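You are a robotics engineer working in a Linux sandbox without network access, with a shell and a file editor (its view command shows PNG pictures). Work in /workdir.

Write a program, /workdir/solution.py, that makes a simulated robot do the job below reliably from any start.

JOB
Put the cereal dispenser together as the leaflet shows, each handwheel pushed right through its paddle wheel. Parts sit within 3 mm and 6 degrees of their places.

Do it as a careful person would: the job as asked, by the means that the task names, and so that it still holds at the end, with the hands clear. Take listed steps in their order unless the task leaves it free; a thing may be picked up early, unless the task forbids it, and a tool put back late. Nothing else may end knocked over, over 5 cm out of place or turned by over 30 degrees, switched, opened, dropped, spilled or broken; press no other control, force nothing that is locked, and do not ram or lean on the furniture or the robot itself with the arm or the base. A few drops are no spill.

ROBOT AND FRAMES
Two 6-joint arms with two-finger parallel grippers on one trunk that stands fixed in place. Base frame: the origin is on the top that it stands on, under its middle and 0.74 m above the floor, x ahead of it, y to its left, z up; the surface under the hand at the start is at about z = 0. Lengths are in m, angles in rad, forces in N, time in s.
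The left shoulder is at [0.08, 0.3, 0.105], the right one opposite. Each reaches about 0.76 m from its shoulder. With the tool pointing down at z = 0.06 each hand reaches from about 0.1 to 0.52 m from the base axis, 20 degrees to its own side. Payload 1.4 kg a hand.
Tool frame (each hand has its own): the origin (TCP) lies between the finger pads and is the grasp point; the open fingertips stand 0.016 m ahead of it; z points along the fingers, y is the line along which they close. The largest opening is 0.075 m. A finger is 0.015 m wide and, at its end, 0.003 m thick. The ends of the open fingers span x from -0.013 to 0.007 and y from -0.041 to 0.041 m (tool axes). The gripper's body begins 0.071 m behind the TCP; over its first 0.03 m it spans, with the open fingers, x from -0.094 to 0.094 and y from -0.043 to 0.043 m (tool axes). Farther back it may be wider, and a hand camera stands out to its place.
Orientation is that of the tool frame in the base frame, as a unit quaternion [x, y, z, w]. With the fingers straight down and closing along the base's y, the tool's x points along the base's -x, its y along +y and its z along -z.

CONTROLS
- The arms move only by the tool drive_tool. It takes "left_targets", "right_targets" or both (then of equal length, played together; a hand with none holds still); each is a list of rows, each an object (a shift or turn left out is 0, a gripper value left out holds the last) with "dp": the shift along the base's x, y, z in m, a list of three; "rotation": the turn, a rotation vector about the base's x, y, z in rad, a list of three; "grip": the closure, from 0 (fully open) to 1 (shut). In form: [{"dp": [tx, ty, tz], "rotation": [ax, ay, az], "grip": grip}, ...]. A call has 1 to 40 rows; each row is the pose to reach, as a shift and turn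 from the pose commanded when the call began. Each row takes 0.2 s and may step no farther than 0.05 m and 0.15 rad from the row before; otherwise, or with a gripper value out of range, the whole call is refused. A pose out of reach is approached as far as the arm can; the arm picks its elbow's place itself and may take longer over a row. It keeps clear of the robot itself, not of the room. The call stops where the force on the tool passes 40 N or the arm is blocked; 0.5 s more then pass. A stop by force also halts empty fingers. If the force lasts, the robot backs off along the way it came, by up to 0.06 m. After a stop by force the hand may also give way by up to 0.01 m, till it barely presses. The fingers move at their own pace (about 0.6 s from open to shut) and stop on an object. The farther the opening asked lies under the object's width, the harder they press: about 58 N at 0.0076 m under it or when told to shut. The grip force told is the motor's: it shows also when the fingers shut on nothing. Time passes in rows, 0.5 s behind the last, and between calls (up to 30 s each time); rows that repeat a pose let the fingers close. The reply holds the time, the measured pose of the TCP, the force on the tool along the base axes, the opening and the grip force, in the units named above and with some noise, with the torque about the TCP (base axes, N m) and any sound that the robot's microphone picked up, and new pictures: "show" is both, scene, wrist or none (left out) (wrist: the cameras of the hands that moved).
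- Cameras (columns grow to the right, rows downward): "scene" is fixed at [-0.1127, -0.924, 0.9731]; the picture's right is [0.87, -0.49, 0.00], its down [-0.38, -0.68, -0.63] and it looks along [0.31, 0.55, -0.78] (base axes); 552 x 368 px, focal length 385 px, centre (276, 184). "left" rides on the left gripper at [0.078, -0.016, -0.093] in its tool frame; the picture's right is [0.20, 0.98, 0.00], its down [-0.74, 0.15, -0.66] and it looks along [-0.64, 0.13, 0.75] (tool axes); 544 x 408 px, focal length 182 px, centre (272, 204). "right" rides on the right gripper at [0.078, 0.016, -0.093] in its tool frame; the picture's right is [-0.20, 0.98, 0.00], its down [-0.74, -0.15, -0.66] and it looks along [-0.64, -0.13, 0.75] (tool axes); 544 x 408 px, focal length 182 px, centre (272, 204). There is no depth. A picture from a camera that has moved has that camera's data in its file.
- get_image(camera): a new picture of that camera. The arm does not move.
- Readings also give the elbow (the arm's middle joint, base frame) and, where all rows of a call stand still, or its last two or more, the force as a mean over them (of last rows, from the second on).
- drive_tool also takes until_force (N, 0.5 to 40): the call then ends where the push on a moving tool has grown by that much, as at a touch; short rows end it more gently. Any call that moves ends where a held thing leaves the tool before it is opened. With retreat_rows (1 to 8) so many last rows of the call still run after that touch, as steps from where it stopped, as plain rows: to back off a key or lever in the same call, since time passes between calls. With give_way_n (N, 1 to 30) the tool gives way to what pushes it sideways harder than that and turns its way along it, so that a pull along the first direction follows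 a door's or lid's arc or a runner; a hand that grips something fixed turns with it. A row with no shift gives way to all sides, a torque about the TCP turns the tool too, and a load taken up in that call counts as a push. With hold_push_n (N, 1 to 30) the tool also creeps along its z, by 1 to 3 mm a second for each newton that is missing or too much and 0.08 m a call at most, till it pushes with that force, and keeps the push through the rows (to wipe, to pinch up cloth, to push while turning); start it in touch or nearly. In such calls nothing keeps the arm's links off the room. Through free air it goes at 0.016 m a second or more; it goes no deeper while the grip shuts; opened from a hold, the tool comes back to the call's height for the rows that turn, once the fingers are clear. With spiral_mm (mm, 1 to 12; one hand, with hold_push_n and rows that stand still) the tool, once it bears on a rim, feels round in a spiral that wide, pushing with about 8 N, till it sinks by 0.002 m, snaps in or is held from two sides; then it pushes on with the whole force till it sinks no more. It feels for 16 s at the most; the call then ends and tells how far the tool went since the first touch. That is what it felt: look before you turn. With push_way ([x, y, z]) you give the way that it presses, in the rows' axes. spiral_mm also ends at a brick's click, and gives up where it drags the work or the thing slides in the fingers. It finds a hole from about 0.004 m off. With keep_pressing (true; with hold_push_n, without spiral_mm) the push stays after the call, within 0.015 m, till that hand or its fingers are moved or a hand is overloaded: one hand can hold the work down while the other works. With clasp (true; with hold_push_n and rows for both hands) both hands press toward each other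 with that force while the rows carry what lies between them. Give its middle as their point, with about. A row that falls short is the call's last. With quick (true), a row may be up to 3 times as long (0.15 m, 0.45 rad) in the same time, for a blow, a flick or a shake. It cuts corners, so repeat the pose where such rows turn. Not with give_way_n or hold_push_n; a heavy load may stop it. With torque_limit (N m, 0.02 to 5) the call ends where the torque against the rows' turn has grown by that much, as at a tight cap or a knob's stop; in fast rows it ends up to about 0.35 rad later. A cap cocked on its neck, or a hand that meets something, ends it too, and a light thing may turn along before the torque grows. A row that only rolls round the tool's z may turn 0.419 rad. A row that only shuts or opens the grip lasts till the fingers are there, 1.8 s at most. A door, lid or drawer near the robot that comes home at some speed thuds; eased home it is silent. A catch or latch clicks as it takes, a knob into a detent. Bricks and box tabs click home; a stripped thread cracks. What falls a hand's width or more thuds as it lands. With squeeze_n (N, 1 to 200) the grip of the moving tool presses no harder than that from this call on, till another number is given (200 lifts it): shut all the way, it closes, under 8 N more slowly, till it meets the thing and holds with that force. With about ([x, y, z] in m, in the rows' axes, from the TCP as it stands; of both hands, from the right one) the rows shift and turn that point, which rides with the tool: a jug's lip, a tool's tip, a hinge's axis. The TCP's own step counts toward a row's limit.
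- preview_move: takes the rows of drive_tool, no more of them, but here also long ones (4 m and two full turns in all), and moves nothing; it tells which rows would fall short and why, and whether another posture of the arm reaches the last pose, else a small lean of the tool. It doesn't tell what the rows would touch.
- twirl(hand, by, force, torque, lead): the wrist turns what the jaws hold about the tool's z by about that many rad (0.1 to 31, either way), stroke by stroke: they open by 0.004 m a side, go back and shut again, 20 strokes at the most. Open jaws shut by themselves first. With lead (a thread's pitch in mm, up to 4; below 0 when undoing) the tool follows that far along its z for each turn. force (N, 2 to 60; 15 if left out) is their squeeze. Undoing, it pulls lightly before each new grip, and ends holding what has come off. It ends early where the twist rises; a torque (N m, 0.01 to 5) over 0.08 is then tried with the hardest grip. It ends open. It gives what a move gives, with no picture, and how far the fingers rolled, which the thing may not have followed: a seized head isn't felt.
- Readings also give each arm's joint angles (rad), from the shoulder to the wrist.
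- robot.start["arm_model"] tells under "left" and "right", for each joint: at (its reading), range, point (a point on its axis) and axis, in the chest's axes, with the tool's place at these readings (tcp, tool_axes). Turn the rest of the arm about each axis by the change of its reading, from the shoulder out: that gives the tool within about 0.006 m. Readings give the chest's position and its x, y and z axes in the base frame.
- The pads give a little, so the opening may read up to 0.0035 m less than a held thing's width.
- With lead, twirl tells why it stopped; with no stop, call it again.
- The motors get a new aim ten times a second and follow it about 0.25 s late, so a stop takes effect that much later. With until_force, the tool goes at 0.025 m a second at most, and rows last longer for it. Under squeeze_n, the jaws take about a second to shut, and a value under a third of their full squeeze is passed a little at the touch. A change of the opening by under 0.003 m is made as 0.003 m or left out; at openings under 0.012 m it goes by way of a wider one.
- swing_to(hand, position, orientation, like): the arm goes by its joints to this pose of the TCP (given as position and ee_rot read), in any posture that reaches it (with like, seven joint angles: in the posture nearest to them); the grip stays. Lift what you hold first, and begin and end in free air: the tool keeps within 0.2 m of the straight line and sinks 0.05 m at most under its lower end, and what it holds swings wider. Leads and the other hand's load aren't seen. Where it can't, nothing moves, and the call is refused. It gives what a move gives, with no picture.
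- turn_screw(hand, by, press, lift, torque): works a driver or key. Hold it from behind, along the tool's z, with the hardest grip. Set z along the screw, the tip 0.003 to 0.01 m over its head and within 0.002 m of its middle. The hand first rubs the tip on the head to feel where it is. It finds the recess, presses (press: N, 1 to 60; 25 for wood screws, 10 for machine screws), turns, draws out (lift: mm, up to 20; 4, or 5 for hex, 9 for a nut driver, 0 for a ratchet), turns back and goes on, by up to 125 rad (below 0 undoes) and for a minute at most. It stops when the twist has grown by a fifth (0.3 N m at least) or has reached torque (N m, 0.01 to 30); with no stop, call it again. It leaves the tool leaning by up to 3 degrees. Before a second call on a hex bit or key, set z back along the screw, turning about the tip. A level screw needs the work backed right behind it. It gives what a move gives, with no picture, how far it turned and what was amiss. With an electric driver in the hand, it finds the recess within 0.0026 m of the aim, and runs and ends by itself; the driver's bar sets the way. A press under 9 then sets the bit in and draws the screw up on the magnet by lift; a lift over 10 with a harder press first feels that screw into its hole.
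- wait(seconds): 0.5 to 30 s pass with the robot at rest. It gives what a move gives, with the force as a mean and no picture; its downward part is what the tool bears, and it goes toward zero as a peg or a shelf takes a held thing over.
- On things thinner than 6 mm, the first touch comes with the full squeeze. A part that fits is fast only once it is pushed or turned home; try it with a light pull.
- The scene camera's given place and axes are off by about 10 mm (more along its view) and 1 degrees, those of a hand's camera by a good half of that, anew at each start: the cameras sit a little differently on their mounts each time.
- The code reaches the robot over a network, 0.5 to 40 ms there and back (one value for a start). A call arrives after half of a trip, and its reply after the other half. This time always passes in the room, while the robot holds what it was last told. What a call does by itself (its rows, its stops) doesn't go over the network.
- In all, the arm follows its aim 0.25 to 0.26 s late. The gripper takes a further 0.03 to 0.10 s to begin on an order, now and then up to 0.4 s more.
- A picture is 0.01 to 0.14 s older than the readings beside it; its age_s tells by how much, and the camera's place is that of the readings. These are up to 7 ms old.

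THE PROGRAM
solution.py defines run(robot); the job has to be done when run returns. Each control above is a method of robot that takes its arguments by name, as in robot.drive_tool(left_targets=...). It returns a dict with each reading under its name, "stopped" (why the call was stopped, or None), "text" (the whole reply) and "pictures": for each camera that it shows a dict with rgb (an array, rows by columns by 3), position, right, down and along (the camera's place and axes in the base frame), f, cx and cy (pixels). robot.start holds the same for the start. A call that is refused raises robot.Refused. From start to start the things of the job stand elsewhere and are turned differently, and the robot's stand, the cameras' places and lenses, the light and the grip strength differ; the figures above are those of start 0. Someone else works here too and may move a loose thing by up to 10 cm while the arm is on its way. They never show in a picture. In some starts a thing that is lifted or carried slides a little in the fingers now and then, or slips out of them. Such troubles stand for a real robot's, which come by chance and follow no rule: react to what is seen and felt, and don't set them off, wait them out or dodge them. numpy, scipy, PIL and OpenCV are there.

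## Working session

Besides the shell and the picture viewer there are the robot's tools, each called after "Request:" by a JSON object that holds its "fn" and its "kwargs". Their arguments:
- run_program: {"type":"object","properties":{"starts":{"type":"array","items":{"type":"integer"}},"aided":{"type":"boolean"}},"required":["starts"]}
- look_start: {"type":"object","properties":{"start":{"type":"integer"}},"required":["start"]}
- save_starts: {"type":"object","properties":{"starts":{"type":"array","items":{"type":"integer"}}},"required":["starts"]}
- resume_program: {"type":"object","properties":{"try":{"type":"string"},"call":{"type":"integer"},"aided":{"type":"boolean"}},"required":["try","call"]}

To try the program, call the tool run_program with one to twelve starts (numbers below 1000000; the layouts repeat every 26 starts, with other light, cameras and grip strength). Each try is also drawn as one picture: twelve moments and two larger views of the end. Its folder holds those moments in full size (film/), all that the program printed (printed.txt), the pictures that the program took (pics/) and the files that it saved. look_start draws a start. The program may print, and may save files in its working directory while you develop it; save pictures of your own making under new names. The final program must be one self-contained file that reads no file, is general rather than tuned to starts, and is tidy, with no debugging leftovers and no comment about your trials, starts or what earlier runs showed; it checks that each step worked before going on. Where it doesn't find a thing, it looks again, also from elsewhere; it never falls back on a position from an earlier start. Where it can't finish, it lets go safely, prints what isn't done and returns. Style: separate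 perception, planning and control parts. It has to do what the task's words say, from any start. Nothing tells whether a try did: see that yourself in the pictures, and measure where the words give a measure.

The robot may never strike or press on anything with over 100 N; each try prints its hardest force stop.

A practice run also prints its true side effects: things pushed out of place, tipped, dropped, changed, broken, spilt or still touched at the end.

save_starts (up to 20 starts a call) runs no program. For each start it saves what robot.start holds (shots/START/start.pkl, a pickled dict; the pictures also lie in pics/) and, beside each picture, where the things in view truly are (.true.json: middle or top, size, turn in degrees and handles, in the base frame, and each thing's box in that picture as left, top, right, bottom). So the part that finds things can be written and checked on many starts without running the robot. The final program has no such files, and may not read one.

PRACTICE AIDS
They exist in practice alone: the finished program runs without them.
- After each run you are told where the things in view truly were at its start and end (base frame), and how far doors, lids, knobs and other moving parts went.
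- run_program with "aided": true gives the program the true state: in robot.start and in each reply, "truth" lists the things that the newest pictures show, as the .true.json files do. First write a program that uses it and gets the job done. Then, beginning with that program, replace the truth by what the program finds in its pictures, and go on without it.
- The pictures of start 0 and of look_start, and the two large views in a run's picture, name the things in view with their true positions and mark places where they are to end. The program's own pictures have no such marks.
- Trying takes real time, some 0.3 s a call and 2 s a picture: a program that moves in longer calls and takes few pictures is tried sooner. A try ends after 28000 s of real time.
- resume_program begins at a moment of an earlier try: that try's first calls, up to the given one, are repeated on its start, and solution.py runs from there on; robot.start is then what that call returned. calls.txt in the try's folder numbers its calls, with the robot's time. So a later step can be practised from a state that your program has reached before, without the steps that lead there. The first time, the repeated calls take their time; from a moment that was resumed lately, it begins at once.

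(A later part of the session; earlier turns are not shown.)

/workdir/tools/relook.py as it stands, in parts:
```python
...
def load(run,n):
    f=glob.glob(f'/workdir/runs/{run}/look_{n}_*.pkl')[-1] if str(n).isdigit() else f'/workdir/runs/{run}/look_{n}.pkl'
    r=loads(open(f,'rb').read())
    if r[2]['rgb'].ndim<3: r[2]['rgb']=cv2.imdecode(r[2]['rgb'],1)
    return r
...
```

Request:
{"fn": "run_program", "kwargs": {"starts": [262,269,270,271,272,276,280,281,282,283], "aided": true}}

```text
start 262: the program ran to its end; ended at 1495 s after 698 calls; force stops 0; side effects: none; picture: runs/047_start262/film.png
truly, at the start (base frame, m): dispenser stand middle [0.222, -0.207, 0.065], turned -90.0 degrees; crumb tray middle [0.249, -0.678, 0.01], turned 18.0 degrees; dispenser bridge middle [0.322, 0.276, 0.006], turned 7.0 degrees; dispenser chute middle [0.099, -0.047, 0.033], turned -71.0 degrees; paddle wheel middle [0.268, 0.072, 0.019], turned -74.0 degrees; orange handwheel middle [0.217, 0.162, 0.017], turned -90.0 degrees; cereal hopper middle [0.362, -0.082, 0.065], turned -74.0 degrees; orange hopper lid middle [0.37, 0.087, 0.016], turned -91.0 degrees; dispenser chute middle [0.179, -0.405, 0.033], turned -105.0 degrees; paddle wheel middle [0.139, -0.49, 0.019], turned -68.0 degrees; green handwheel middle [0.217, -0.562, 0.017], turned -90.0 degrees; cereal hopper middle [0.382, -0.385, 0.065], turned -123.0 degrees; green hopper lid middle [0.33, -0.542, 0.016], turned -90.0 degrees; dispenser leaflet middle [0.596, 0.16, 0.133], turned -92.0 degrees
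truly, at the end (base frame, m): dispenser stand middle [0.262, -0.122, 0.065], turned -81.0 degrees; crumb tray middle [0.263, -0.123, 0.026], turned 99.0 degrees; dispenser bridge middle [0.263, -0.122, 0.116], turned -81.0 degrees; dispenser chute middle [0.253, -0.064, 0.139], turned -81.0 degrees; paddle wheel middle [0.253, -0.064, 0.157], turned 99.0 degrees; orange handwheel middle [0.242, -0.066, 0.157], turned -81.0 degrees; cereal hopper middle [0.253, -0.064, 0.231], turned -81.0 degrees; orange hopper lid middle [0.254, -0.064, 0.305], turned -81.0 degrees; dispenser chute middle [0.273, -0.181, 0.139], turned -81.0 degrees; paddle wheel middle [0.272, -0.181, 0.157], turned -81.0 degrees; green handwheel middle [0.261, -0.182, 0.157], turned -81.0 degrees; cereal hopper middle [0.273, -0.18, 0.231], turned -81.0 degrees; green hopper lid middle [0.273, -0.181, 0.305], turned 9.0 degrees
The dispenser is put together.

start 269: the program ran to its end; ended at 1040 s after 517 calls; force stops 0; side effects: none; picture: runs/047_start269/film.png
truly, at the start (base frame, m): dispenser stand middle [0.276, -0.305, 0.065], turned -83.0 degrees; crumb tray middle [0.268, -0.764, 0.01], turned -4.0 degrees; dispenser bridge middle [0.261, 0.179, 0.006], turned -10.0 degrees; dispenser chute middle [0.126, -0.081, 0.033], turned -122.0 degrees; paddle wheel middle [0.243, -0.068, 0.019], turned -78.0 degrees; orange handwheel middle [0.217, 0.062, 0.017], turned -90.0 degrees; cereal hopper middle [0.338, -0.093, 0.065], turned -89.0 degrees; orange hopper lid middle [0.342, 0.032, 0.016], turned -90.0 degrees; dispenser chute middle [0.123, -0.519, 0.033], turned -70.0 degrees; paddle wheel middle [0.129, -0.612, 0.019], turned -95.0 degrees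; green handwheel middle [0.217, -0.662, 0.017], turned -90.0 degrees; cereal hopper middle [0.325, -0.515, 0.065], turned -90.0 degrees; green hopper lid middle [0.326, -0.645, 0.016], turned -88.0 degrees; dispenser leaflet middle [0.601, 0.101, 0.133], turned -91.0 degrees; card deck middle [0.585, 0.62, 0.01], turned -83.0 degrees
truly, at the end (base frame, m): dispenser stand middle [0.339, -0.344, 0.065], turned -82.0 degrees; crumb tray middle [0.339, -0.343, 0.026], turned -82.0 degrees; dispenser bridge middle [0.34, -0.345, 0.116], turned -82.0 degrees; dispenser chute middle [0.33, -0.285, 0.139], turned 98.0 degrees; paddle wheel middle [0.329, -0.284, 0.157], turned -82.0 degrees; orange handwheel middle [0.319, -0.286, 0.157], turned -82.0 degrees; cereal hopper middle [0.33, -0.284, 0.231], turned -82.0 degrees; orange hopper lid middle [0.33, -0.284, 0.305], turned -82.0 degrees; dispenser chute middle [0.348, -0.404, 0.139], turned 99.0 degrees; paddle wheel middle [0.348, -0.404, 0.157], turned -81.0 degrees; green handwheel middle [0.334, -0.406, 0.157], turned -81.0 degrees; cereal hopper middle [0.349, -0.404, 0.231], turned -81.0 degrees; green hopper lid middle [0.349, -0.404, 0.305], turned -81.0 degrees
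Not done, or not in its place: green handwheel.

start 270: the program ran to its end; ended at 1047 s after 522 calls; force stops 1, the hardest at 40 N; side effects: none; picture: runs/047_start270/film.png
truly, at the start (base frame, m): dispenser stand middle [0.281, -0.296, 0.065], turned -99.0 degrees; crumb tray middle [0.199, -0.778, 0.01], turned 1.0 degrees; dispenser bridge middle [0.236, 0.173, 0.006], turned -8.0 degrees; dispenser chute middle [0.205, -0.094, 0.033], turned -95.0 degrees; paddle wheel middle [0.174, -0.014, 0.019], turned -92.0 degrees; orange handwheel middle [0.217, 0.062, 0.017], turned -90.0 degrees; cereal hopper middle [0.332, -0.08, 0.065], turned -87.0 degrees; orange hopper lid middle [0.347, 0.04, 0.016], turned -86.0 degrees; dispenser chute middle [0.112, -0.474, 0.033], turned -74.0 degrees; paddle wheel middle [0.156, -0.579, 0.019], turned -93.0 degrees; green handwheel middle [0.217, -0.662, 0.017], turned -90.0 degrees; cereal hopper middle [0.347, -0.515, 0.065], turned -90.0 degrees; green hopper lid middle [0.361, -0.64, 0.016], turned -96.0 degrees; dispenser leaflet middle [0.586, 0.094, 0.133], turned -93.0 degrees; card deck middle [0.585, 0.62, 0.01], turned -83.0 degrees
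truly, at the end (base frame, m): dispenser stand middle [0.299, -0.296, 0.065], turned -97.0 degrees; crumb tray middle [0.299, -0.295, 0.029], turned -96.0 degrees; dispenser bridge middle [0.3, -0.297, 0.116], turned 83.0 degrees; dispenser chute middle [0.307, -0.237, 0.139], turned -96.0 degrees; paddle wheel middle [0.307, -0.236, 0.157], turned -96.0 degrees; orange handwheel middle [0.296, -0.235, 0.157], turned 89.0 degrees; cereal hopper middle [0.308, -0.237, 0.231], turned -96.0 degrees; orange hopper lid middle [0.308, -0.237, 0.305], turned -96.0 degrees; dispenser chute middle [0.292, -0.357, 0.139], turned 83.0 degrees; paddle wheel middle [0.292, -0.356, 0.157], turned -97.0 degrees; green handwheel middle [0.281, -0.355, 0.157], turned -97.0 degrees; cereal hopper middle [0.292, -0.356, 0.231], turned -97.0 degrees; green hopper lid middle [0.292, -0.356, 0.305], turned -97.0 degrees
The dispenser is put together.

start 271: the program ran to its end; ended at 1449 s after 709 calls; force stops 0; side effects: none; picture: runs/047_start271/film.png
truly, at the start (base frame, m): dispenser stand middle [0.212, -0.204, 0.065], turned -95.0 degrees; crumb tray middle [0.162, -0.656, 0.01], turned -2.0 degrees; dispenser bridge middle [0.286, 0.292, 0.006], turned -21.0 degrees; dispenser chute middle [0.166, -0.004, 0.033], turned -111.0 degrees; paddle wheel middle [0.279, 0.014, 0.019], turned -100.0 degrees; orange handwheel middle [0.217, 0.162, 0.017], turned -90.0 degrees; cereal hopper middle [0.414, -0.05, 0.065], turned -89.0 degrees; orange hopper lid middle [0.381, 0.12, 0.016], turned -116.0 degrees; dispenser chute middle [0.123, -0.422, 0.033], turned -109.0 degrees; paddle wheel middle [0.219, -0.49, 0.019], turned -93.0 degrees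; green handwheel middle [0.217, -0.562, 0.017], turned -90.0 degrees; cereal hopper middle [0.437, -0.297, 0.065], turned -84.0 degrees; green hopper lid middle [0.342, -0.445, 0.016], turned -57.0 degrees; dispenser leaflet middle [0.588, 0.128, 0.133], turned -89.0 degrees
truly, at the end (base frame, m): dispenser stand middle [0.284, -0.193, 0.065], turned -87.0 degrees; crumb tray middle [0.284, -0.192, 0.026], turned 92.0 degrees; dispenser bridge middle [0.284, -0.193, 0.116], turned -87.0 degrees; dispenser chute middle [0.282, -0.132, 0.139], turned 93.0 degrees; paddle wheel middle [0.281, -0.132, 0.157], turned -87.0 degrees; orange handwheel middle [0.271, -0.132, 0.157], turned 98.0 degrees; cereal hopper middle [0.283, -0.132, 0.231], turned -87.0 degrees; orange hopper lid middle [0.283, -0.133, 0.305], turned -87.0 degrees; dispenser chute middle [0.288, -0.253, 0.139], turned -87.0 degrees; paddle wheel middle [0.287, -0.253, 0.157], turned -87.0 degrees; green handwheel middle [0.277, -0.253, 0.157], turned -88.0 degrees; cereal hopper middle [0.289, -0.253, 0.231], turned -87.0 degrees; green hopper lid middle [0.289, -0.253, 0.305], turned 3.0 degrees
The dispenser is put together.

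start 272: the program ran to its end; ended at 1006 s after 481 calls; force stops 0; side effects: none; picture: runs/047_start272/film.png
truly, at the start (base frame, m): dispenser stand middle [0.275, -0.195, 0.065], turned -81.0 degrees; crumb tray middle [0.16, -0.705, 0.01], turned -32.0 degrees; dispenser bridge middle [0.297, 0.307, 0.006], turned 11.0 degrees; dispenser chute middle [0.2, 0.01, 0.033], turned -92.0 degrees; paddle wheel middle [0.102, 0.061, 0.019], turned -82.0 degrees; orange handwheel middle [0.217, 0.162, 0.017], turned -90.0 degrees; cereal hopper middle [0.325, 0.015, 0.065], turned -90.0 degrees; orange hopper lid middle [0.348, 0.152, 0.016], turned -108.0 degrees; dispenser chute middle [0.138, -0.383, 0.033], turned -76.0 degrees; paddle wheel middle [0.161, -0.467, 0.019], turned -95.0 degrees; green handwheel middle [0.217, -0.562, 0.017], turned -90.0 degrees; cereal hopper middle [0.325, -0.418, 0.065], turned -95.0 degrees; green hopper lid middle [0.361, -0.536, 0.016], turned -94.0 degrees; dispenser leaflet middle [0.599, 0.146, 0.133], turned -87.0 degrees
truly, at the end (base frame, m): dispenser stand middle [0.301, -0.195, 0.065], turned -84.0 degrees; crumb tray middle [0.302, -0.195, 0.026], turned 96.0 degrees; dispenser bridge middle [0.301, -0.195, 0.116], turned 96.0 degrees; dispenser chute middle [0.295, -0.136, 0.139], turned -82.0 degrees; paddle wheel middle [0.294, -0.136, 0.157], turned 98.0 degrees; orange handwheel middle [0.284, -0.137, 0.157], turned -84.0 degrees; cereal hopper middle [0.295, -0.136, 0.231], turned -172.0 degrees; orange hopper lid middle [0.294, -0.136, 0.305], turned -82.0 degrees; dispenser chute middle [0.308, -0.255, 0.139], turned -82.0 degrees; green handwheel middle [0.297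, -0.256, 0.157], turned -83.0 degrees; cereal hopper middle [0.308, -0.255, 0.231], turned -81.0 degrees; green hopper lid middle [0.307, -0.254, 0.305], turned -81.0 degrees
The dispenser is put together.

start 276: the program ran to its end; ended at 1408 s after 664 calls; force stops 0; side effects: none; picture: runs/047_start276/film.png
truly, at the start (base frame, m): dispenser stand middle [0.225, -0.295, 0.065], turned -86.0 degrees; crumb tray middle [0.225, -0.808, 0.01], turned 8.0 degrees; dispenser bridge middle [0.238, 0.2, 0.006], turned 3.0 degrees; dispenser chute middle [0.272, -0.103, 0.033], turned -92.0 degrees; paddle wheel middle [0.197, -0.038, 0.019], turned -80.0 degrees; orange handwheel middle [0.217, 0.062, 0.017], turned -90.0 degrees; cereal hopper middle [0.4, -0.1, 0.065], turned -113.0 degrees; orange hopper lid middle [0.371, 0.04, 0.016], turned -77.0 degrees; dispenser chute middle [0.141, -0.502, 0.033], turned -70.0 degrees; paddle wheel middle [0.234, -0.588, 0.019], turned -90.0 degrees; green handwheel middle [0.217, -0.662, 0.017], turned -90.0 degrees; cereal hopper middle [0.387, -0.436, 0.065], turned -87.0 degrees; green hopper lid middle [0.352, -0.657, 0.016], turned -81.0 degrees; dispenser leaflet middle [0.593, 0.032, 0.133], turned -92.0 degrees; card deck middle [0.585, 0.62, 0.01], turned -83.0 degrees
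truly, at the end (base frame, m): dispenser stand middle [0.312, -0.298, 0.065], turned -90.0 degrees; crumb tray middle [0.312, -0.297, 0.026], turned 90.0 degrees; dispenser bridge middle [0.312, -0.298, 0.116], turned 90.0 degrees; dispenser chute middle [0.312, -0.237, 0.139], turned -90.0 degrees; paddle wheel middle [0.311, -0.237, 0.157], turned -90.0 degrees; orange handwheel middle [0.301, -0.237, 0.157], turned -95.0 degrees; cereal hopper middle [0.312, -0.237, 0.231], turned -180.0 degrees; orange hopper lid middle [0.313, -0.237, 0.305], turned -90.0 degrees; dispenser chute middle [0.312, -0.358, 0.139], turned -89.0 degrees; paddle wheel middle [0.312, -0.358, 0.157], turned -89.0 degrees; green handwheel middle [0.301, -0.358, 0.157], turned -89.0 degrees; cereal hopper middle [0.313, -0.357, 0.231], turned -88.0 degrees; green hopper lid middle [0.313, -0.358, 0.305], turned 2.0 degrees
The dispenser is put together.

start 280: the program ran to its end; ended at 1040 s after 526 calls; force stops 0; side effects: none; picture: runs/047_start280/film.png
truly, at the start (base frame, m): dispenser stand middle [0.271, -0.292, 0.065], turned -88.0 degrees; crumb tray middle [0.269, -0.801, 0.01], turned 37.0 degrees; dispenser bridge middle [0.308, 0.178, 0.006], turned 6.0 degrees; dispenser chute middle [0.143, -0.145, 0.033], turned -90.0 degrees; paddle wheel middle [0.11, -0.012, 0.019], turned -58.0 degrees; orange handwheel middle [0.217, 0.062, 0.017], turned -90.0 degrees; cereal hopper middle [0.316, -0.077, 0.065], turned -86.0 degrees; orange hopper lid middle [0.385, 0.044, 0.016], turned -92.0 degrees; dispenser chute middle [0.14, -0.403, 0.033], turned -69.0 degrees; paddle wheel middle [0.175, -0.554, 0.019], turned -89.0 degrees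; green handwheel middle [0.217, -0.662, 0.017], turned -90.0 degrees; cereal hopper middle [0.412, -0.465, 0.065], turned -90.0 degrees; green hopper lid middle [0.418, -0.618, 0.016], turned -116.0 degrees; dispenser leaflet middle [0.592, 0.012, 0.133], turned -87.0 degrees; card deck middle [0.585, 0.62, 0.01], turned -83.0 degrees
truly, at the end (base frame, m): dispenser stand middle [0.326, -0.242, 0.065], turned -90.0 degrees; crumb tray middle [0.327, -0.243, 0.026], turned 90.0 degrees; dispenser bridge middle [0.327, -0.242, 0.116], turned -90.0 degrees; dispenser chute middle [0.327, -0.182, 0.139], turned -89.0 degrees; paddle wheel middle [0.327, -0.181, 0.157], turned -89.0 degrees; orange handwheel middle [0.316, -0.182, 0.157], turned -90.0 degrees; cereal hopper middle [0.327, -0.181, 0.231], turned -89.0 degrees; orange hopper lid middle [0.326, -0.181, 0.305], turned -89.0 degrees; dispenser chute middle [0.327, -0.302, 0.139], turned -90.0 degrees; paddle wheel middle [0.326, -0.302, 0.157], turned -90.0 degrees; green handwheel middle [0.316, -0.302, 0.157], turned -91.0 degrees; cereal hopper middle [0.327, -0.302, 0.231], turned -89.0 degrees; green hopper lid middle [0.327, -0.302, 0.305], turned -89.0 degrees
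The dispenser is put together.

start 281: the program ran to its end; ended at 1212 s after 577 calls; force stops 0; side effects: none; picture: runs/047_start281/film.png
truly, at the start (base frame, m): dispenser stand middle [0.237, -0.205, 0.065], turned -85.0 degrees; crumb tray middle [0.152, -0.697, 0.01], turned 16.0 degrees; dispenser bridge middle [0.328, 0.289, 0.006], turned -21.0 degrees; dispenser chute middle [0.152, -0.001, 0.033], turned -117.0 degrees; paddle wheel middle [0.103, 0.086, 0.019], turned -107.0 degrees; orange handwheel middle [0.217, 0.162, 0.017], turned -90.0 degrees; cereal hopper middle [0.392, 0.004, 0.065], turned -59.0 degrees; orange hopper lid middle [0.33, 0.14, 0.016], turned -91.0 degrees; dispenser chute middle [0.137, -0.418, 0.033], turned -72.0 degrees; paddle wheel middle [0.156, -0.499, 0.019], turned -107.0 degrees; green handwheel middle [0.217, -0.562, 0.017], turned -90.0 degrees; cereal hopper middle [0.447, -0.335, 0.065], turned -99.0 degrees; green hopper lid middle [0.367, -0.503, 0.016], turned -69.0 degrees; dispenser leaflet middle [0.598, 0.132, 0.133], turned -88.0 degrees
truly, at the end (base frame, m): dispenser stand middle [0.283, -0.178, 0.065], turned -76.0 degrees; crumb tray middle [0.284, -0.178, 0.026], turned -76.0 degrees; dispenser bridge middle [0.284, -0.179, 0.116], turned 104.0 degrees; dispenser chute middle [0.269, -0.12, 0.139], turned -76.0 degrees; paddle wheel middle [0.269, -0.121, 0.157], turned 104.0 degrees; orange handwheel middle [0.258, -0.123, 0.157], turned 109.0 degrees; cereal hopper middle [0.27, -0.12, 0.231], turned -76.0 degrees; orange hopper lid middle [0.27, -0.12, 0.305], turned -166.0 degrees; dispenser chute middle [0.298, -0.237, 0.139], turned -77.0 degrees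; paddle wheel middle [0.297, -0.237, 0.157], turned -77.0 degrees; green handwheel middle [0.287, -0.239, 0.157], turned -78.0 degrees; cereal hopper middle [0.298, -0.237, 0.231], turned -77.0 degrees; green hopper lid middle [0.298, -0.236, 0.305], turned 13.0 degrees
The dispenser is put together.

start 282: the simulator could not run this start; take another

start 283: the program ran to its end; ended at 1272 s after 622 calls; force stops 0; side effects: none; picture: runs/047_start283/film.png
truly, at the start (base frame, m): dispenser stand middle [0.205, -0.201, 0.065], turned -84.0 degrees; crumb tray middle [0.374, -0.677, 0.01], turned 12.0 degrees; dispenser bridge middle [0.28, 0.289, 0.006], turned -10.0 degrees; dispenser chute middle [0.236, 0.001, 0.033], turned -78.0 degrees; paddle wheel middle [0.149, -0.006, 0.019], turned -72.0 degrees; orange handwheel middle [0.217, 0.162, 0.017], turned -90.0 degrees; cereal hopper middle [0.369, -0.091, 0.065], turned -86.0 degrees; orange hopper lid middle [0.386, 0.044, 0.016], turned -117.0 degrees; dispenser chute middle [0.159, -0.402, 0.033], turned -91.0 degrees; paddle wheel middle [0.22, -0.494, 0.019], turned -113.0 degrees; green handwheel middle [0.217, -0.562, 0.017], turned -90.0 degrees; cereal hopper middle [0.371, -0.298, 0.065], turned -102.0 degrees; green hopper lid middle [0.352, -0.45, 0.016], turned -93.0 degrees; dispenser leaflet middle [0.583, 0.108, 0.133], turned -88.0 degrees
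truly, at the end (base frame, m): dispenser stand middle [0.29, -0.181, 0.065], turned -84.0 degrees; crumb tray middle [0.29, -0.182, 0.026], turned 96.0 degrees; dispenser bridge middle [0.29, -0.181, 0.116], turned -84.0 degrees; dispenser chute middle [0.283, -0.121, 0.139], turned -82.0 degrees; paddle wheel middle [0.283, -0.121, 0.157], turned -82.0 degrees; orange handwheel middle [0.272, -0.122, 0.157], turned -88.0 degrees; cereal hopper middle [0.283, -0.121, 0.231], turned -82.0 degrees; orange hopper lid middle [0.284, -0.121, 0.305], turned -82.0 degrees; dispenser chute middle [0.297, -0.24, 0.139], turned -84.0 degrees; paddle wheel middle [0.296, -0.24, 0.157], turned -84.0 degrees; green handwheel middle [0.285, -0.241, 0.157], turned -84.0 degrees; cereal hopper middle [0.297, -0.239, 0.231], turned -84.0 degrees; green hopper lid middle [0.298, -0.24, 0.305], turned -84.0 degrees
The dispenser is put together.
```

```bash
cd /workdir; tools/sm 047; cat tools/lg
```

```text
== 047_start262 698  1495 
 br>L ho>R st>R trR brL chR ch>R chR pw>L pwR pwR oh>L ohL ghR 
  !401 the green handwheel does not sit right
  ghL hoR hoR olL 
  !506 the orange lid is not where it was
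  !523 the place for the orange lid does not show x2
  !588 the orange lid does not go in
  ol>L olR glR FIN
  END tr1.4/2.74 br1.0 ch1.3 ch1.6 pawh1.3 pawh0.6 orha1.8 grha0.9 ho1.3 ho2.1 orli1.9 grli1.6
The dispenser is put together.
== 047_start269 517  1040 
 ho>R st>R trR brR chR chR pwR pwR ohR ghR hoR hoR olR glR 
  !512 the green handwheel does not sit right
  !513 the hands find no way to put the green handwheel in
  END tr1.0 br1.4 ch0.8 ch0.9 pawh1.8 pawh0.9 orha1.5 grha3.5/9.00 ho0.9 ho1.8 orli0.9 grli1.8
Not done, or not in its place: green handwheel.
== 047_start270 522  1046 
 br>L st>R trR 
  !75 the right arm stopped in row 19 (right hand): the force on the tool passed its limit at 40 N (the re
  !138 the tray does not go in
  trR brR chR chR pw>R pwR pwR ohL ghR hoR hoR olR glR FIN
  END tr3.2/0.92 br1.4 ch0.9 ch1.5 pawh0.8 pawh0.6 orha0.3 grha0.9 ho1.7 ho0.6 orli1.7 grli0.6
The dispenser is put together.
== 047_start271 709  1448 
 ho>R ho>R st>R st>R trR br>L brR 
  !177 the right arm stopped in row 8 (right hand): the held thing left the tool; the commanded pose is now
  brR chR chR pwR pwR ohL ghR hoR hoR 
  !491 the hopper does not go in x3
  ho>R hoR olR glR FIN
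  END tr1.0 br0.0/0.72 ch1.6 ch0.9 pawh1.1 pawh0.1 orha1.6 grha0.4 ho2.4 ho1.9 orli2.1 grli1.9
The dispenser is put together.
== 047_start272 481  1006 
 ch>R st>L trR oh>R br>L brR chR chR pwR pwR ohR ghR hoR hoR olR glR FIN
  END tr1.0 br0.0 ch0.7 ch0.8 pawh1.0 pawh0.4 orha0.8 grha0.3 ho0.7 ho0.8 orli1.0 grli0.7
The dispenser is put together.
== 047_start276 664  1408 
 br>L ho>R ho>R st>R gh>R trR brR chR chR pw>R pwR pw>R pwR ohL ghR hoR 
  !422 the hopper does not come in line with its place
  !487 the hopper does not go in
  hoR hoR olR glR FIN
  END tr1.0 br0.0 ch1.0 ch0.0 pawh1.4 pawh0.0 orha1.3 grha0.8 ho1.0 ho1.4 orli1.4 grli1.0
The dispenser is put together.
== 047_start280 526  1040 
 ho>R st>R trR brR 
  !115 the bridge cannot be put there as it is held
  br>R brR chR chR pw>R pwR pwR ohL 
  !316 the orange handwheel does not sit right
  ohL ghR hoR hoR olR glR FIN
  END tr1.4 br1.0 ch1.0 ch1.0 pawh1.4 pawh0.0 orha0.2 grha0.2 ho1.4 ho1.0 orli1.0 grli1.0
The dispenser is put together.
== 047_start281 577  1212 
 ch>R ho>R ol>R br>L st>R trR brR chR chR pwR pwR ohL ghR hoR hoR 
  !440 the hopper does not go in
  hoR olR glR FIN
  END tr1.0 br1.4 ch0.5 ch0.9 pawh1.3 pawh0.9 orha1.0 grha0.7 ho1.5 ho0.9 orli1.5 grli0.5
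The dispenser is put together.
== 047_start283 622  1271 
 ho>R ho>R st>R trR br>L brR chL chR pw>R pwR pwR ohL gh>R ghR ho>R hoR 
  !463 the hopper does not go in
  hoR hoR olR glR FIN
  END tr1.0 br0.0/1.08 ch0.8 ch1.0 pawh0.8 pawh0.7 orha1.6 grha1.3 ho0.8 ho1.8 orli0.4 grli1.9
The dispenser is put together.
#!/bin/bash
# lg [run] [from] : compact log
d=$(ls -d /workdir/runs/${1:-}* | head -1); [ -z "$1" ] && d=$(ls -d /workdir/runs/* | tail -1)
echo $d; awk -v a=${2:-0} -v b=${3:-99999} '$1>=a && $1<=b' $d/log.txt | grep -v -E "${X:-glide err|CHECKPOINT|plan 0}" | sed 's/np.float64//g;s/  */ /g' | cut -c1-${W:-150} | head -${N:-70}
```

```bash
cd /workdir; for s in 269 262 280; do grep -n "MOVE.*handwheel" runs/047_start$s/log.txt | cut -c1-150; done; X="CHECKPOINT|plan 0" N=70 W=170 tools/lg 047_start269 330 385
```

```text
339:288   552 MOVE orange handwheel right 1.5 seat [ 74.  24.  96.  53. 108.  71.] [  2. -17. 108.  68.  87.  -7.] plan 0s
368:312   603 MOVE green handwheel right 2.5 seat [-70.  12. 114.  32.  75. -71.] [-26.  -7. 100.  69.  79. -33.] plan 0s
332:304   620 MOVE orange handwheel left 2.7 [0.22 0.28] [ 28.  20. 116.  70.  76.  25.] [ 28.   6. 134.  63. 108. -36.] plan 2s
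349:324   666 MOVE orange handwheel left 0.3 seat [-20. -28. 148.  59.  90.  93.] [ 71.  13.  81.  69.  87. -99.] plan 0s
390:354   736 MOVE green handwheel right 1.9 seat [-73.   2. 124.  42.  61. -70.] [ 37. -31. 118.  65. 103.  25.] plan 0s
457:402   845 MOVE green handwheel left 1.3 seat [ 73.  16.  92.  28.  85. -96.] [ 72.  15.  93.  26.  83. -96.] plan 0s
304:281   520 MOVE orange handwheel left 0.6 seat [  77.   -3.  132.   48.   99. -102.] [ 64.  11. 126. -34.  76. -96.] plan 0s
344:317   600 MOVE orange handwheel left 0.5 seat [ 66.  10. 126. -32.  80. -94.] [ 64.  11. 127. -34.  75. -96.] plan 0s
384:346   666 MOVE green handwheel right 1.4 seat [-77.  22. 100.  50.  60. -77.] [  1. -28. 117.  60.  89.   0.] plan 0s
/workdir/runs/047_start269
330 640 look right grha 0.42/55
330 640 misfit@64 0.4 -0.4 [-0.2 0.4 -0.3 -0.1 -0.1 0.1]
331 643 glide err [-1.4 -0.9 -0.3] [-0.1 0. 0.1] F [-2.1, 0.5, -1.2]
331 643 misfit@54 0.7 1.6 [ 0.6 -1.6 -0.4 -0.1 -0.1 0.1]
332 643 look right grha 0.41/51
332 643 misfit@54 1.2 1.8 [ 1. -1.8 -0.6 0.1 -0.1 -0.1]
333 651 glide err [-3.7 -1. 0.5] [-0.3 0.6 0.2] F [-2.2, -1.6, 0.9]
333 651 misfit@0 0.4 1.5 [ 0.3 -1.4 0.1 -0.6 -0.2 0.2]
334 654 circle 0.002 F [-2.1, 0.9, 1.1]
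334 654 misfit@0 2.1 2.0 [ 1.7 -1.9 0.6 -1.3 -0.4 -0.4]
335 658 circle 0.0035 F [-4.6, 2.4, 0.4]
335 658 misfit@0 1.5 1.4 [ 1. -1.3 0.9 -1.8 -0.8 -0.5]
336 664 circle 0.005 F [-3.3, -0.1, 2.4]
337 664 look right grha 0.41/43
337 664 misfit@0 1.4 2.6 [ 0.7 -2.5 1.6 -1.8 -1.3 -0.7]
337 664 misfit@0 1.4 2.6 [ 0.7 -2.5 1.6 -1.8 -1.3 -0.7]
338 666 glide err [-5.5 -1.5 1.6] [-0.6 1.1 -0.6] F [-2.2, -0.3, 1.1]
338 666 misfit@0 1.5 3.5 [ 1. -3.4 0.8 -1.2 -0.4 -0.6]
339 669 circle 0.002 F [-1.6, 1.3, 1.5]
339 669 misfit@0 0.8 2.7 [ 0.5 -2.6 0.9 -1.4 -0.4 -0.4]
340 674 circle 0.0035 F [-1.1, 1.1, 3.4]
340 674 misfit@0 1.3 2.5 [ 0.8 -2.4 1.3 -2. -0.7 -0.6]
341 679 circle 0.005 F [-2.2, 2.0, 4.0]
342 679 look right grha 0.44/43
342 679 misfit@0 1.9 3.0 [ 1.2 -2.9 2. -2.3 -1.2 -0.8]
344 681 grip 47 -> 47.2
345 684 glide err [ 2.8 -0.7 0. ] [-0.1 -1. -0.1] F [-2.5, 1.6, -3.4]
346 684 look right grha 0.67/61
346 684 verify grha True 0.81
346 684 DONE green handwheel [ 0.5 -2.3 -0.4 0.2 -0.8 1.5] T [ 62. -11.7 157. ] yaw 3 tilt 92 z [0.135, 0.179] bel [-1. -1. 0.] st [0.339, -0.344]
348 688 look right ho 0.55/297
350 692 look right ho 0.56/494
351 696 glide err [ 0.3 -0.3 1.8] [-0.1 -0.2 -0.2] F [1.6, 3.7, 1.6]
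352 698 glide err [ 0.5 -0.4 0.1] [ 0.1 -0.3 -0.2] F [-0.2, 0.8, 0.4]
353 699 grip 0 -> 2.3
354 701 glide err [-0.5 -0.2 -7.8] [-0.3 0.7 0. ] F [-0.8, 0.5, -2.8]
355 701 look right ho 0.59/536
357 705 look scene 
358 705 look right !st 0.00/0 ho 0.57/536
360 709 look right st 0.33/22 ho 0.60/537
362 716 glide err [ 0.9 0.6 -1.6] [ 0.1 0.5 -0. ] F [1.8, 1.3, 2.6]
362 716 misfit@10 0.9 -1.7 [-0.8 0.1 -1.8 -0.4 0.2 -0. ]
363 716 look right ho 0.59/537
363 716 misfit@10 1.1 -2.0 [-0.8 -0.4 -2.2 -0.5 0.2 -0.2]
364 718 glide err [-0.5 0.3 3.9] [ 0.4 -0.5 -0.2] F [1.4, 0.3, 1.1]
364 718 misfit@2 1.5 4.0 [-1. -0.9 3.7 0.6 0.3 -0.2]
365 722 circle 0.0022 F [-0.8, -0.1, -0.9]
365 722 misfit@2 0.9 3.8 [ 0. -0.7 3.5 0.8 0.2 -0.3]
366 726 circle 0.0032 F [-1.0, 0.5, 1.8]
366 726 misfit@2 0.4 4.0 [ 0. 0.2 3.7 1. 0.1 -0.2]
367 731 circle 0.004200000000000001 F [-0.3, 0.9, -0.6]
368 731 look right ho 0.61/518
368 731 misfit@2 1.5 2.2 [ 0.2 1.1 2.1 0.4 0.1 -0.6]
369 734 glide err [-0.5 -0.5 7. ] [ 0.5 -1.3 -0.6] F [-0.1, 1.0, 2.8]
369 734 misfit@0 2.1 4.8 [ 0. 1.8 4.4 1.4 0.2 -0.6]
370 737 circle 0.0022 F [1.1, -0.4, 0.4]
370 737 misfit@0 1.9 -0.2 [-1.2 1.4 -0.4 0.6 0.2 -0.1]
371 737 look right ho 0.63/516
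371 737 misfit@0 1.2 -0.6 [-1. 0.6 -0.8 0.5 0.1 -0.1]
371 737 misfit@0 1.2 -0.6 [-1. 0.6 -0.8 0.5 0.1 -0.1]
373 739 grip 15 -> 14.4
374 742 glide err [ 5.2 -0.1 5.9] [ 0.5 -2.3 -0.2] F [-1.4, 0.2, -4.9]
375 742 look right ho 0.45/518
375 742 misfit@0 0.7 -0.1 [-0.5 0.1 -0.2 -0.1 0.4 -0.3]
375 742 verify ho True 0.13
375 742 misfit@0 0.7 -0.1 [-0.5 0.1 -0.2 -0.1 0.4 -0.3]
378 752 look left ho 0.57/226
378 752 misfit@0 0.8 -0.3 [-0.6 -0.2 -0.4 0. 0.3 -0.4]
378 752 misfit@0 0.8 -0.3 [-0.6 -0.2 -0.4 0. 0.3 -0.4]
378 752 DONE hopper [-0.6 -0.2 -0.4 0. 0.3 -0.4] T [-60.7 -0.6 231. ] yaw 0 tilt 0 z [0.166, 0.296] bel [-0. 1. 0.] st [0.339, -0.344]
```

```bash
cd /workdir; cat tools/dbg.py | head -30; cat > tools/hw.py <<'E'
"""hw.py run : true handwheel y against its chute over the calls"""
import sys,pickle,glob,re,numpy as np
for d in sorted(glob.glob('/workdir/runs/%s*'%sys.argv[1])):
    class U(pickle.Unpickler):
        def persistent_load(s,p): return None
        def find_class(s,m,n):
            if m.startswith(('numpy','builtins','copyreg','collections')): return super().find_class(m,n)
            return type(n,(),{})
    moves={int(l.split()[0]):l.split('MOVE')[1].split('[')[0].strip()[:14] for l in open(d+'/log.txt') if 'MOVE' in l}
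    out={'orange':[],'green':[]}
    for f in sorted(glob.glob(d+'/look_*.pkl'),key=lambda f:int(f.split('_')[-2])):
        n=int(f.split('_')[-2])
        if n<200: continue
        T=U(open(f,'rb')).load()[-1] or []
        for c in out:
            h=[t for t in T if t['name']==c+' handwheel' and abs(t['centre'][2]-.157)<.002]
            if not h: continue
            ch=[t for t in T if 'chute' in t['name'] and np.hypot(*(np.array(t['centre'])-h[0]['centre'])[:2])<.02]
            if ch:
                a=np.radians(ch[0]['yaw']); v=(np.array(h[0]['centre'])-ch[0]['centre'])[:2]*1000
                y=round(abs(v@[-np.sin(a),np.cos(a)])-10.3,1)
                if not out[c] or abs(out[c][-1][1]-y)>.5: out[c].append((n,y))
    print(d.split('/')[-1],' '.join('%d:%s'%(k,v[:8]) for k,v in moves.items() if k>250))
    for c in out: print('   ',c,' '.join('%d:%.1f'%x for x in out[c]))
E
python3 tools/hw.py 047
```

```text
import sys,pickle,time,json,glob
sys.path.insert(0,'/workdir/tools')
from sol import *
np.set_printoptions(precision=2,suppress=True,linewidth=200)
TN={'dispenser stand':'stand','crumb tray':'tray','dispenser bridge':'bridge','dispenser chute':'chute','paddle wheel':'paddle wheel','cereal hopper':'hopper','orange handwheel':'orange handwheel','green handwheel':'green handwheel','orange hopper lid':'orange lid','green hopper lid':'green lid'}
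def terr(part,truth):
    c=[t for t in truth if TN.get(t['name'])==part.name]
    if not c: return None
    m=part.middle(); t=min(c,key=lambda t:norm(np.array(t['centre'])-m)); P=part.pose()
    per={'stand':360,'hopper':90,'orange lid':90,'green lid':90,'orange handwheel':360,'green handwheel':360}.get(part.name,180)
    yaw=np.degrees(np.arctan2(P[1,1],P[0,1]))-90
    return np.r_[(m-t['centre'])*1000,(yaw-t['yaw']+per/2)%per-per/2]
def draw(view,fits,sc=2,box=None,rot=True,pad=12,text=None):
    cs=[f.contour for f in fits if f is not None and len(f.contour.points)]
    if box=='fit' and cs:
        P=np.concatenate([c.pixels for c in cs]); lo=np.maximum(P.min(0)-pad,0).astype(int); hi=np.minimum(P.max(0)+pad,view.size).astype(int)
    elif box is None or box=='fit': lo,hi=np.zeros(2,int),view.size
    else: lo,hi=np.array(box[:2]),np.array(box[2:])
    if sc>20: sc=sc/max(hi-lo)
    im=cv2.resize(view.rgb[lo[1]:hi[1],lo[0]:hi[0]].astype(np.uint8),None,fx=sc,fy=sc,interpolation=cv2.INTER_CUBIC)
    for c in cs:
        good=c.found() if hasattr(c,'merits') else np.ones(len(c.points))
        for p,n,g in zip(c.pixels,c.normals,good):
            q=(p-lo+.5)*sc-.5; t=np.array([n[1],-n[0]])*sc*.6
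            cv2.line(im,tuple(((q-t)*16).astype(int)),tuple(((q+t)*16).astype(int)),(255,255,0) if g>.15 else (255,0,255),1,cv2.LINE_AA,4)
    im=np.ascontiguousarray(im[::-1,::-1]) if rot and view.size[1]>400 else im
    if text: cv2.putText(im,text,(3,14),0,.5,(0,255,255),1,cv2.LINE_AA)
    return im
def sheet(ims,cols,out='/workdir/view/a.png'):
    H=max(i.shape[0] for i in ims);W=max(i.shape[1] for i in ims)
047_start262 278:paddle w 304:orange h 324:orange h 354:green ha 402:green ha 431:hopper r 464:hopper r 502:orange l 509:orange l 526:orange l 531:orange l 591:orange l 607:orange l 646:green li
    orange 350:-0.1 354:0.9 455:-0.1 581:0.9 586:-0.1 638:0.9
    green 393:3.0 397:4.0 427:-0.1 488:0.7 673:1.7
047_start269 261:paddle w 288:orange h 312:green ha 346:hopper r 378:hopper r 421:orange l 469:green li
    orange 308:0.9 312:-0.1 332:0.9 337:-0.1 346:0.9
    green 346:3.0 405:3.8 413:2.9 415:3.8
047_start270 254:paddle w 280:paddle w 306:orange h 336:green ha 363:hopper r 399:hopper r 439:orange l 476:green li
    orange 332:0.9
    green 359:-0.1 363:0.8
047_start271 266:paddle w 296:paddle w 321:orange h 364:green ha 392:hopper r 438:hopper r 494:hopper r 533:hopper r 579:hopper r 589:hopper r 619:orange l 662:green li
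    orange 360:-0.3 364:0.7 435:-0.3 504:0.7 612:1.7 655:0.7
    green 388:-0.3 462:0.7 479:1.7 489:0.7 523:1.7 528:0.7
047_start272 264:orange h 291:green ha 319:hopper r 354:hopper r 403:orange l 433:green li
    orange 287:0.7 291:-0.3 315:0.7
    green 315:0.7
047_start276 255:paddle w 281:paddle w 297:paddle w 322:orange h 359:green ha 394:hopper r 425:hopper r 490:hopper r 545:hopper r 586:orange l 615:green li
    orange 355:-0.3 359:0.7 454:-0.3 464:0.7 501:-0.3 510:0.7 538:-0.3 608:0.7
    green 390:-0.3 442:0.7 454:-0.3 566:0.7
047_start280 255:paddle w 281:orange h 317:orange h 346:green ha 380:hopper r 413:hopper r 444:orange l 480:green li
    orange 310:5.7 342:1.7 346:0.7 405:1.7 407:0.7 470:1.7 472:0.7
    green 376:0.7 500:-0.3 508:0.7
047_start281 262:paddle w 289:orange h 325:green ha 353:hopper r 387:hopper r 443:hopper r 494:orange l 528:green li
    orange 321:0.1 325:1.1
    green 349:0.9 417:-0.1 422:0.9 430:-0.1 484:0.9
047_start283 273:paddle w 302:orange h 342:green ha 361:green ha 393:hopper r 409:hopper r 466:hopper r 487:hopper r 540:orange l 575:green li
    orange 332:1.7 336:0.7 383:1.7 385:0.7 389:1.7 427:0.7 432:1.7 437:0.9 444:1.9 453:0.7
    green 385:-0.3 389:0.7 453:1.7 509:0.7 517:1.7 531:0.7 537:1.7
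```

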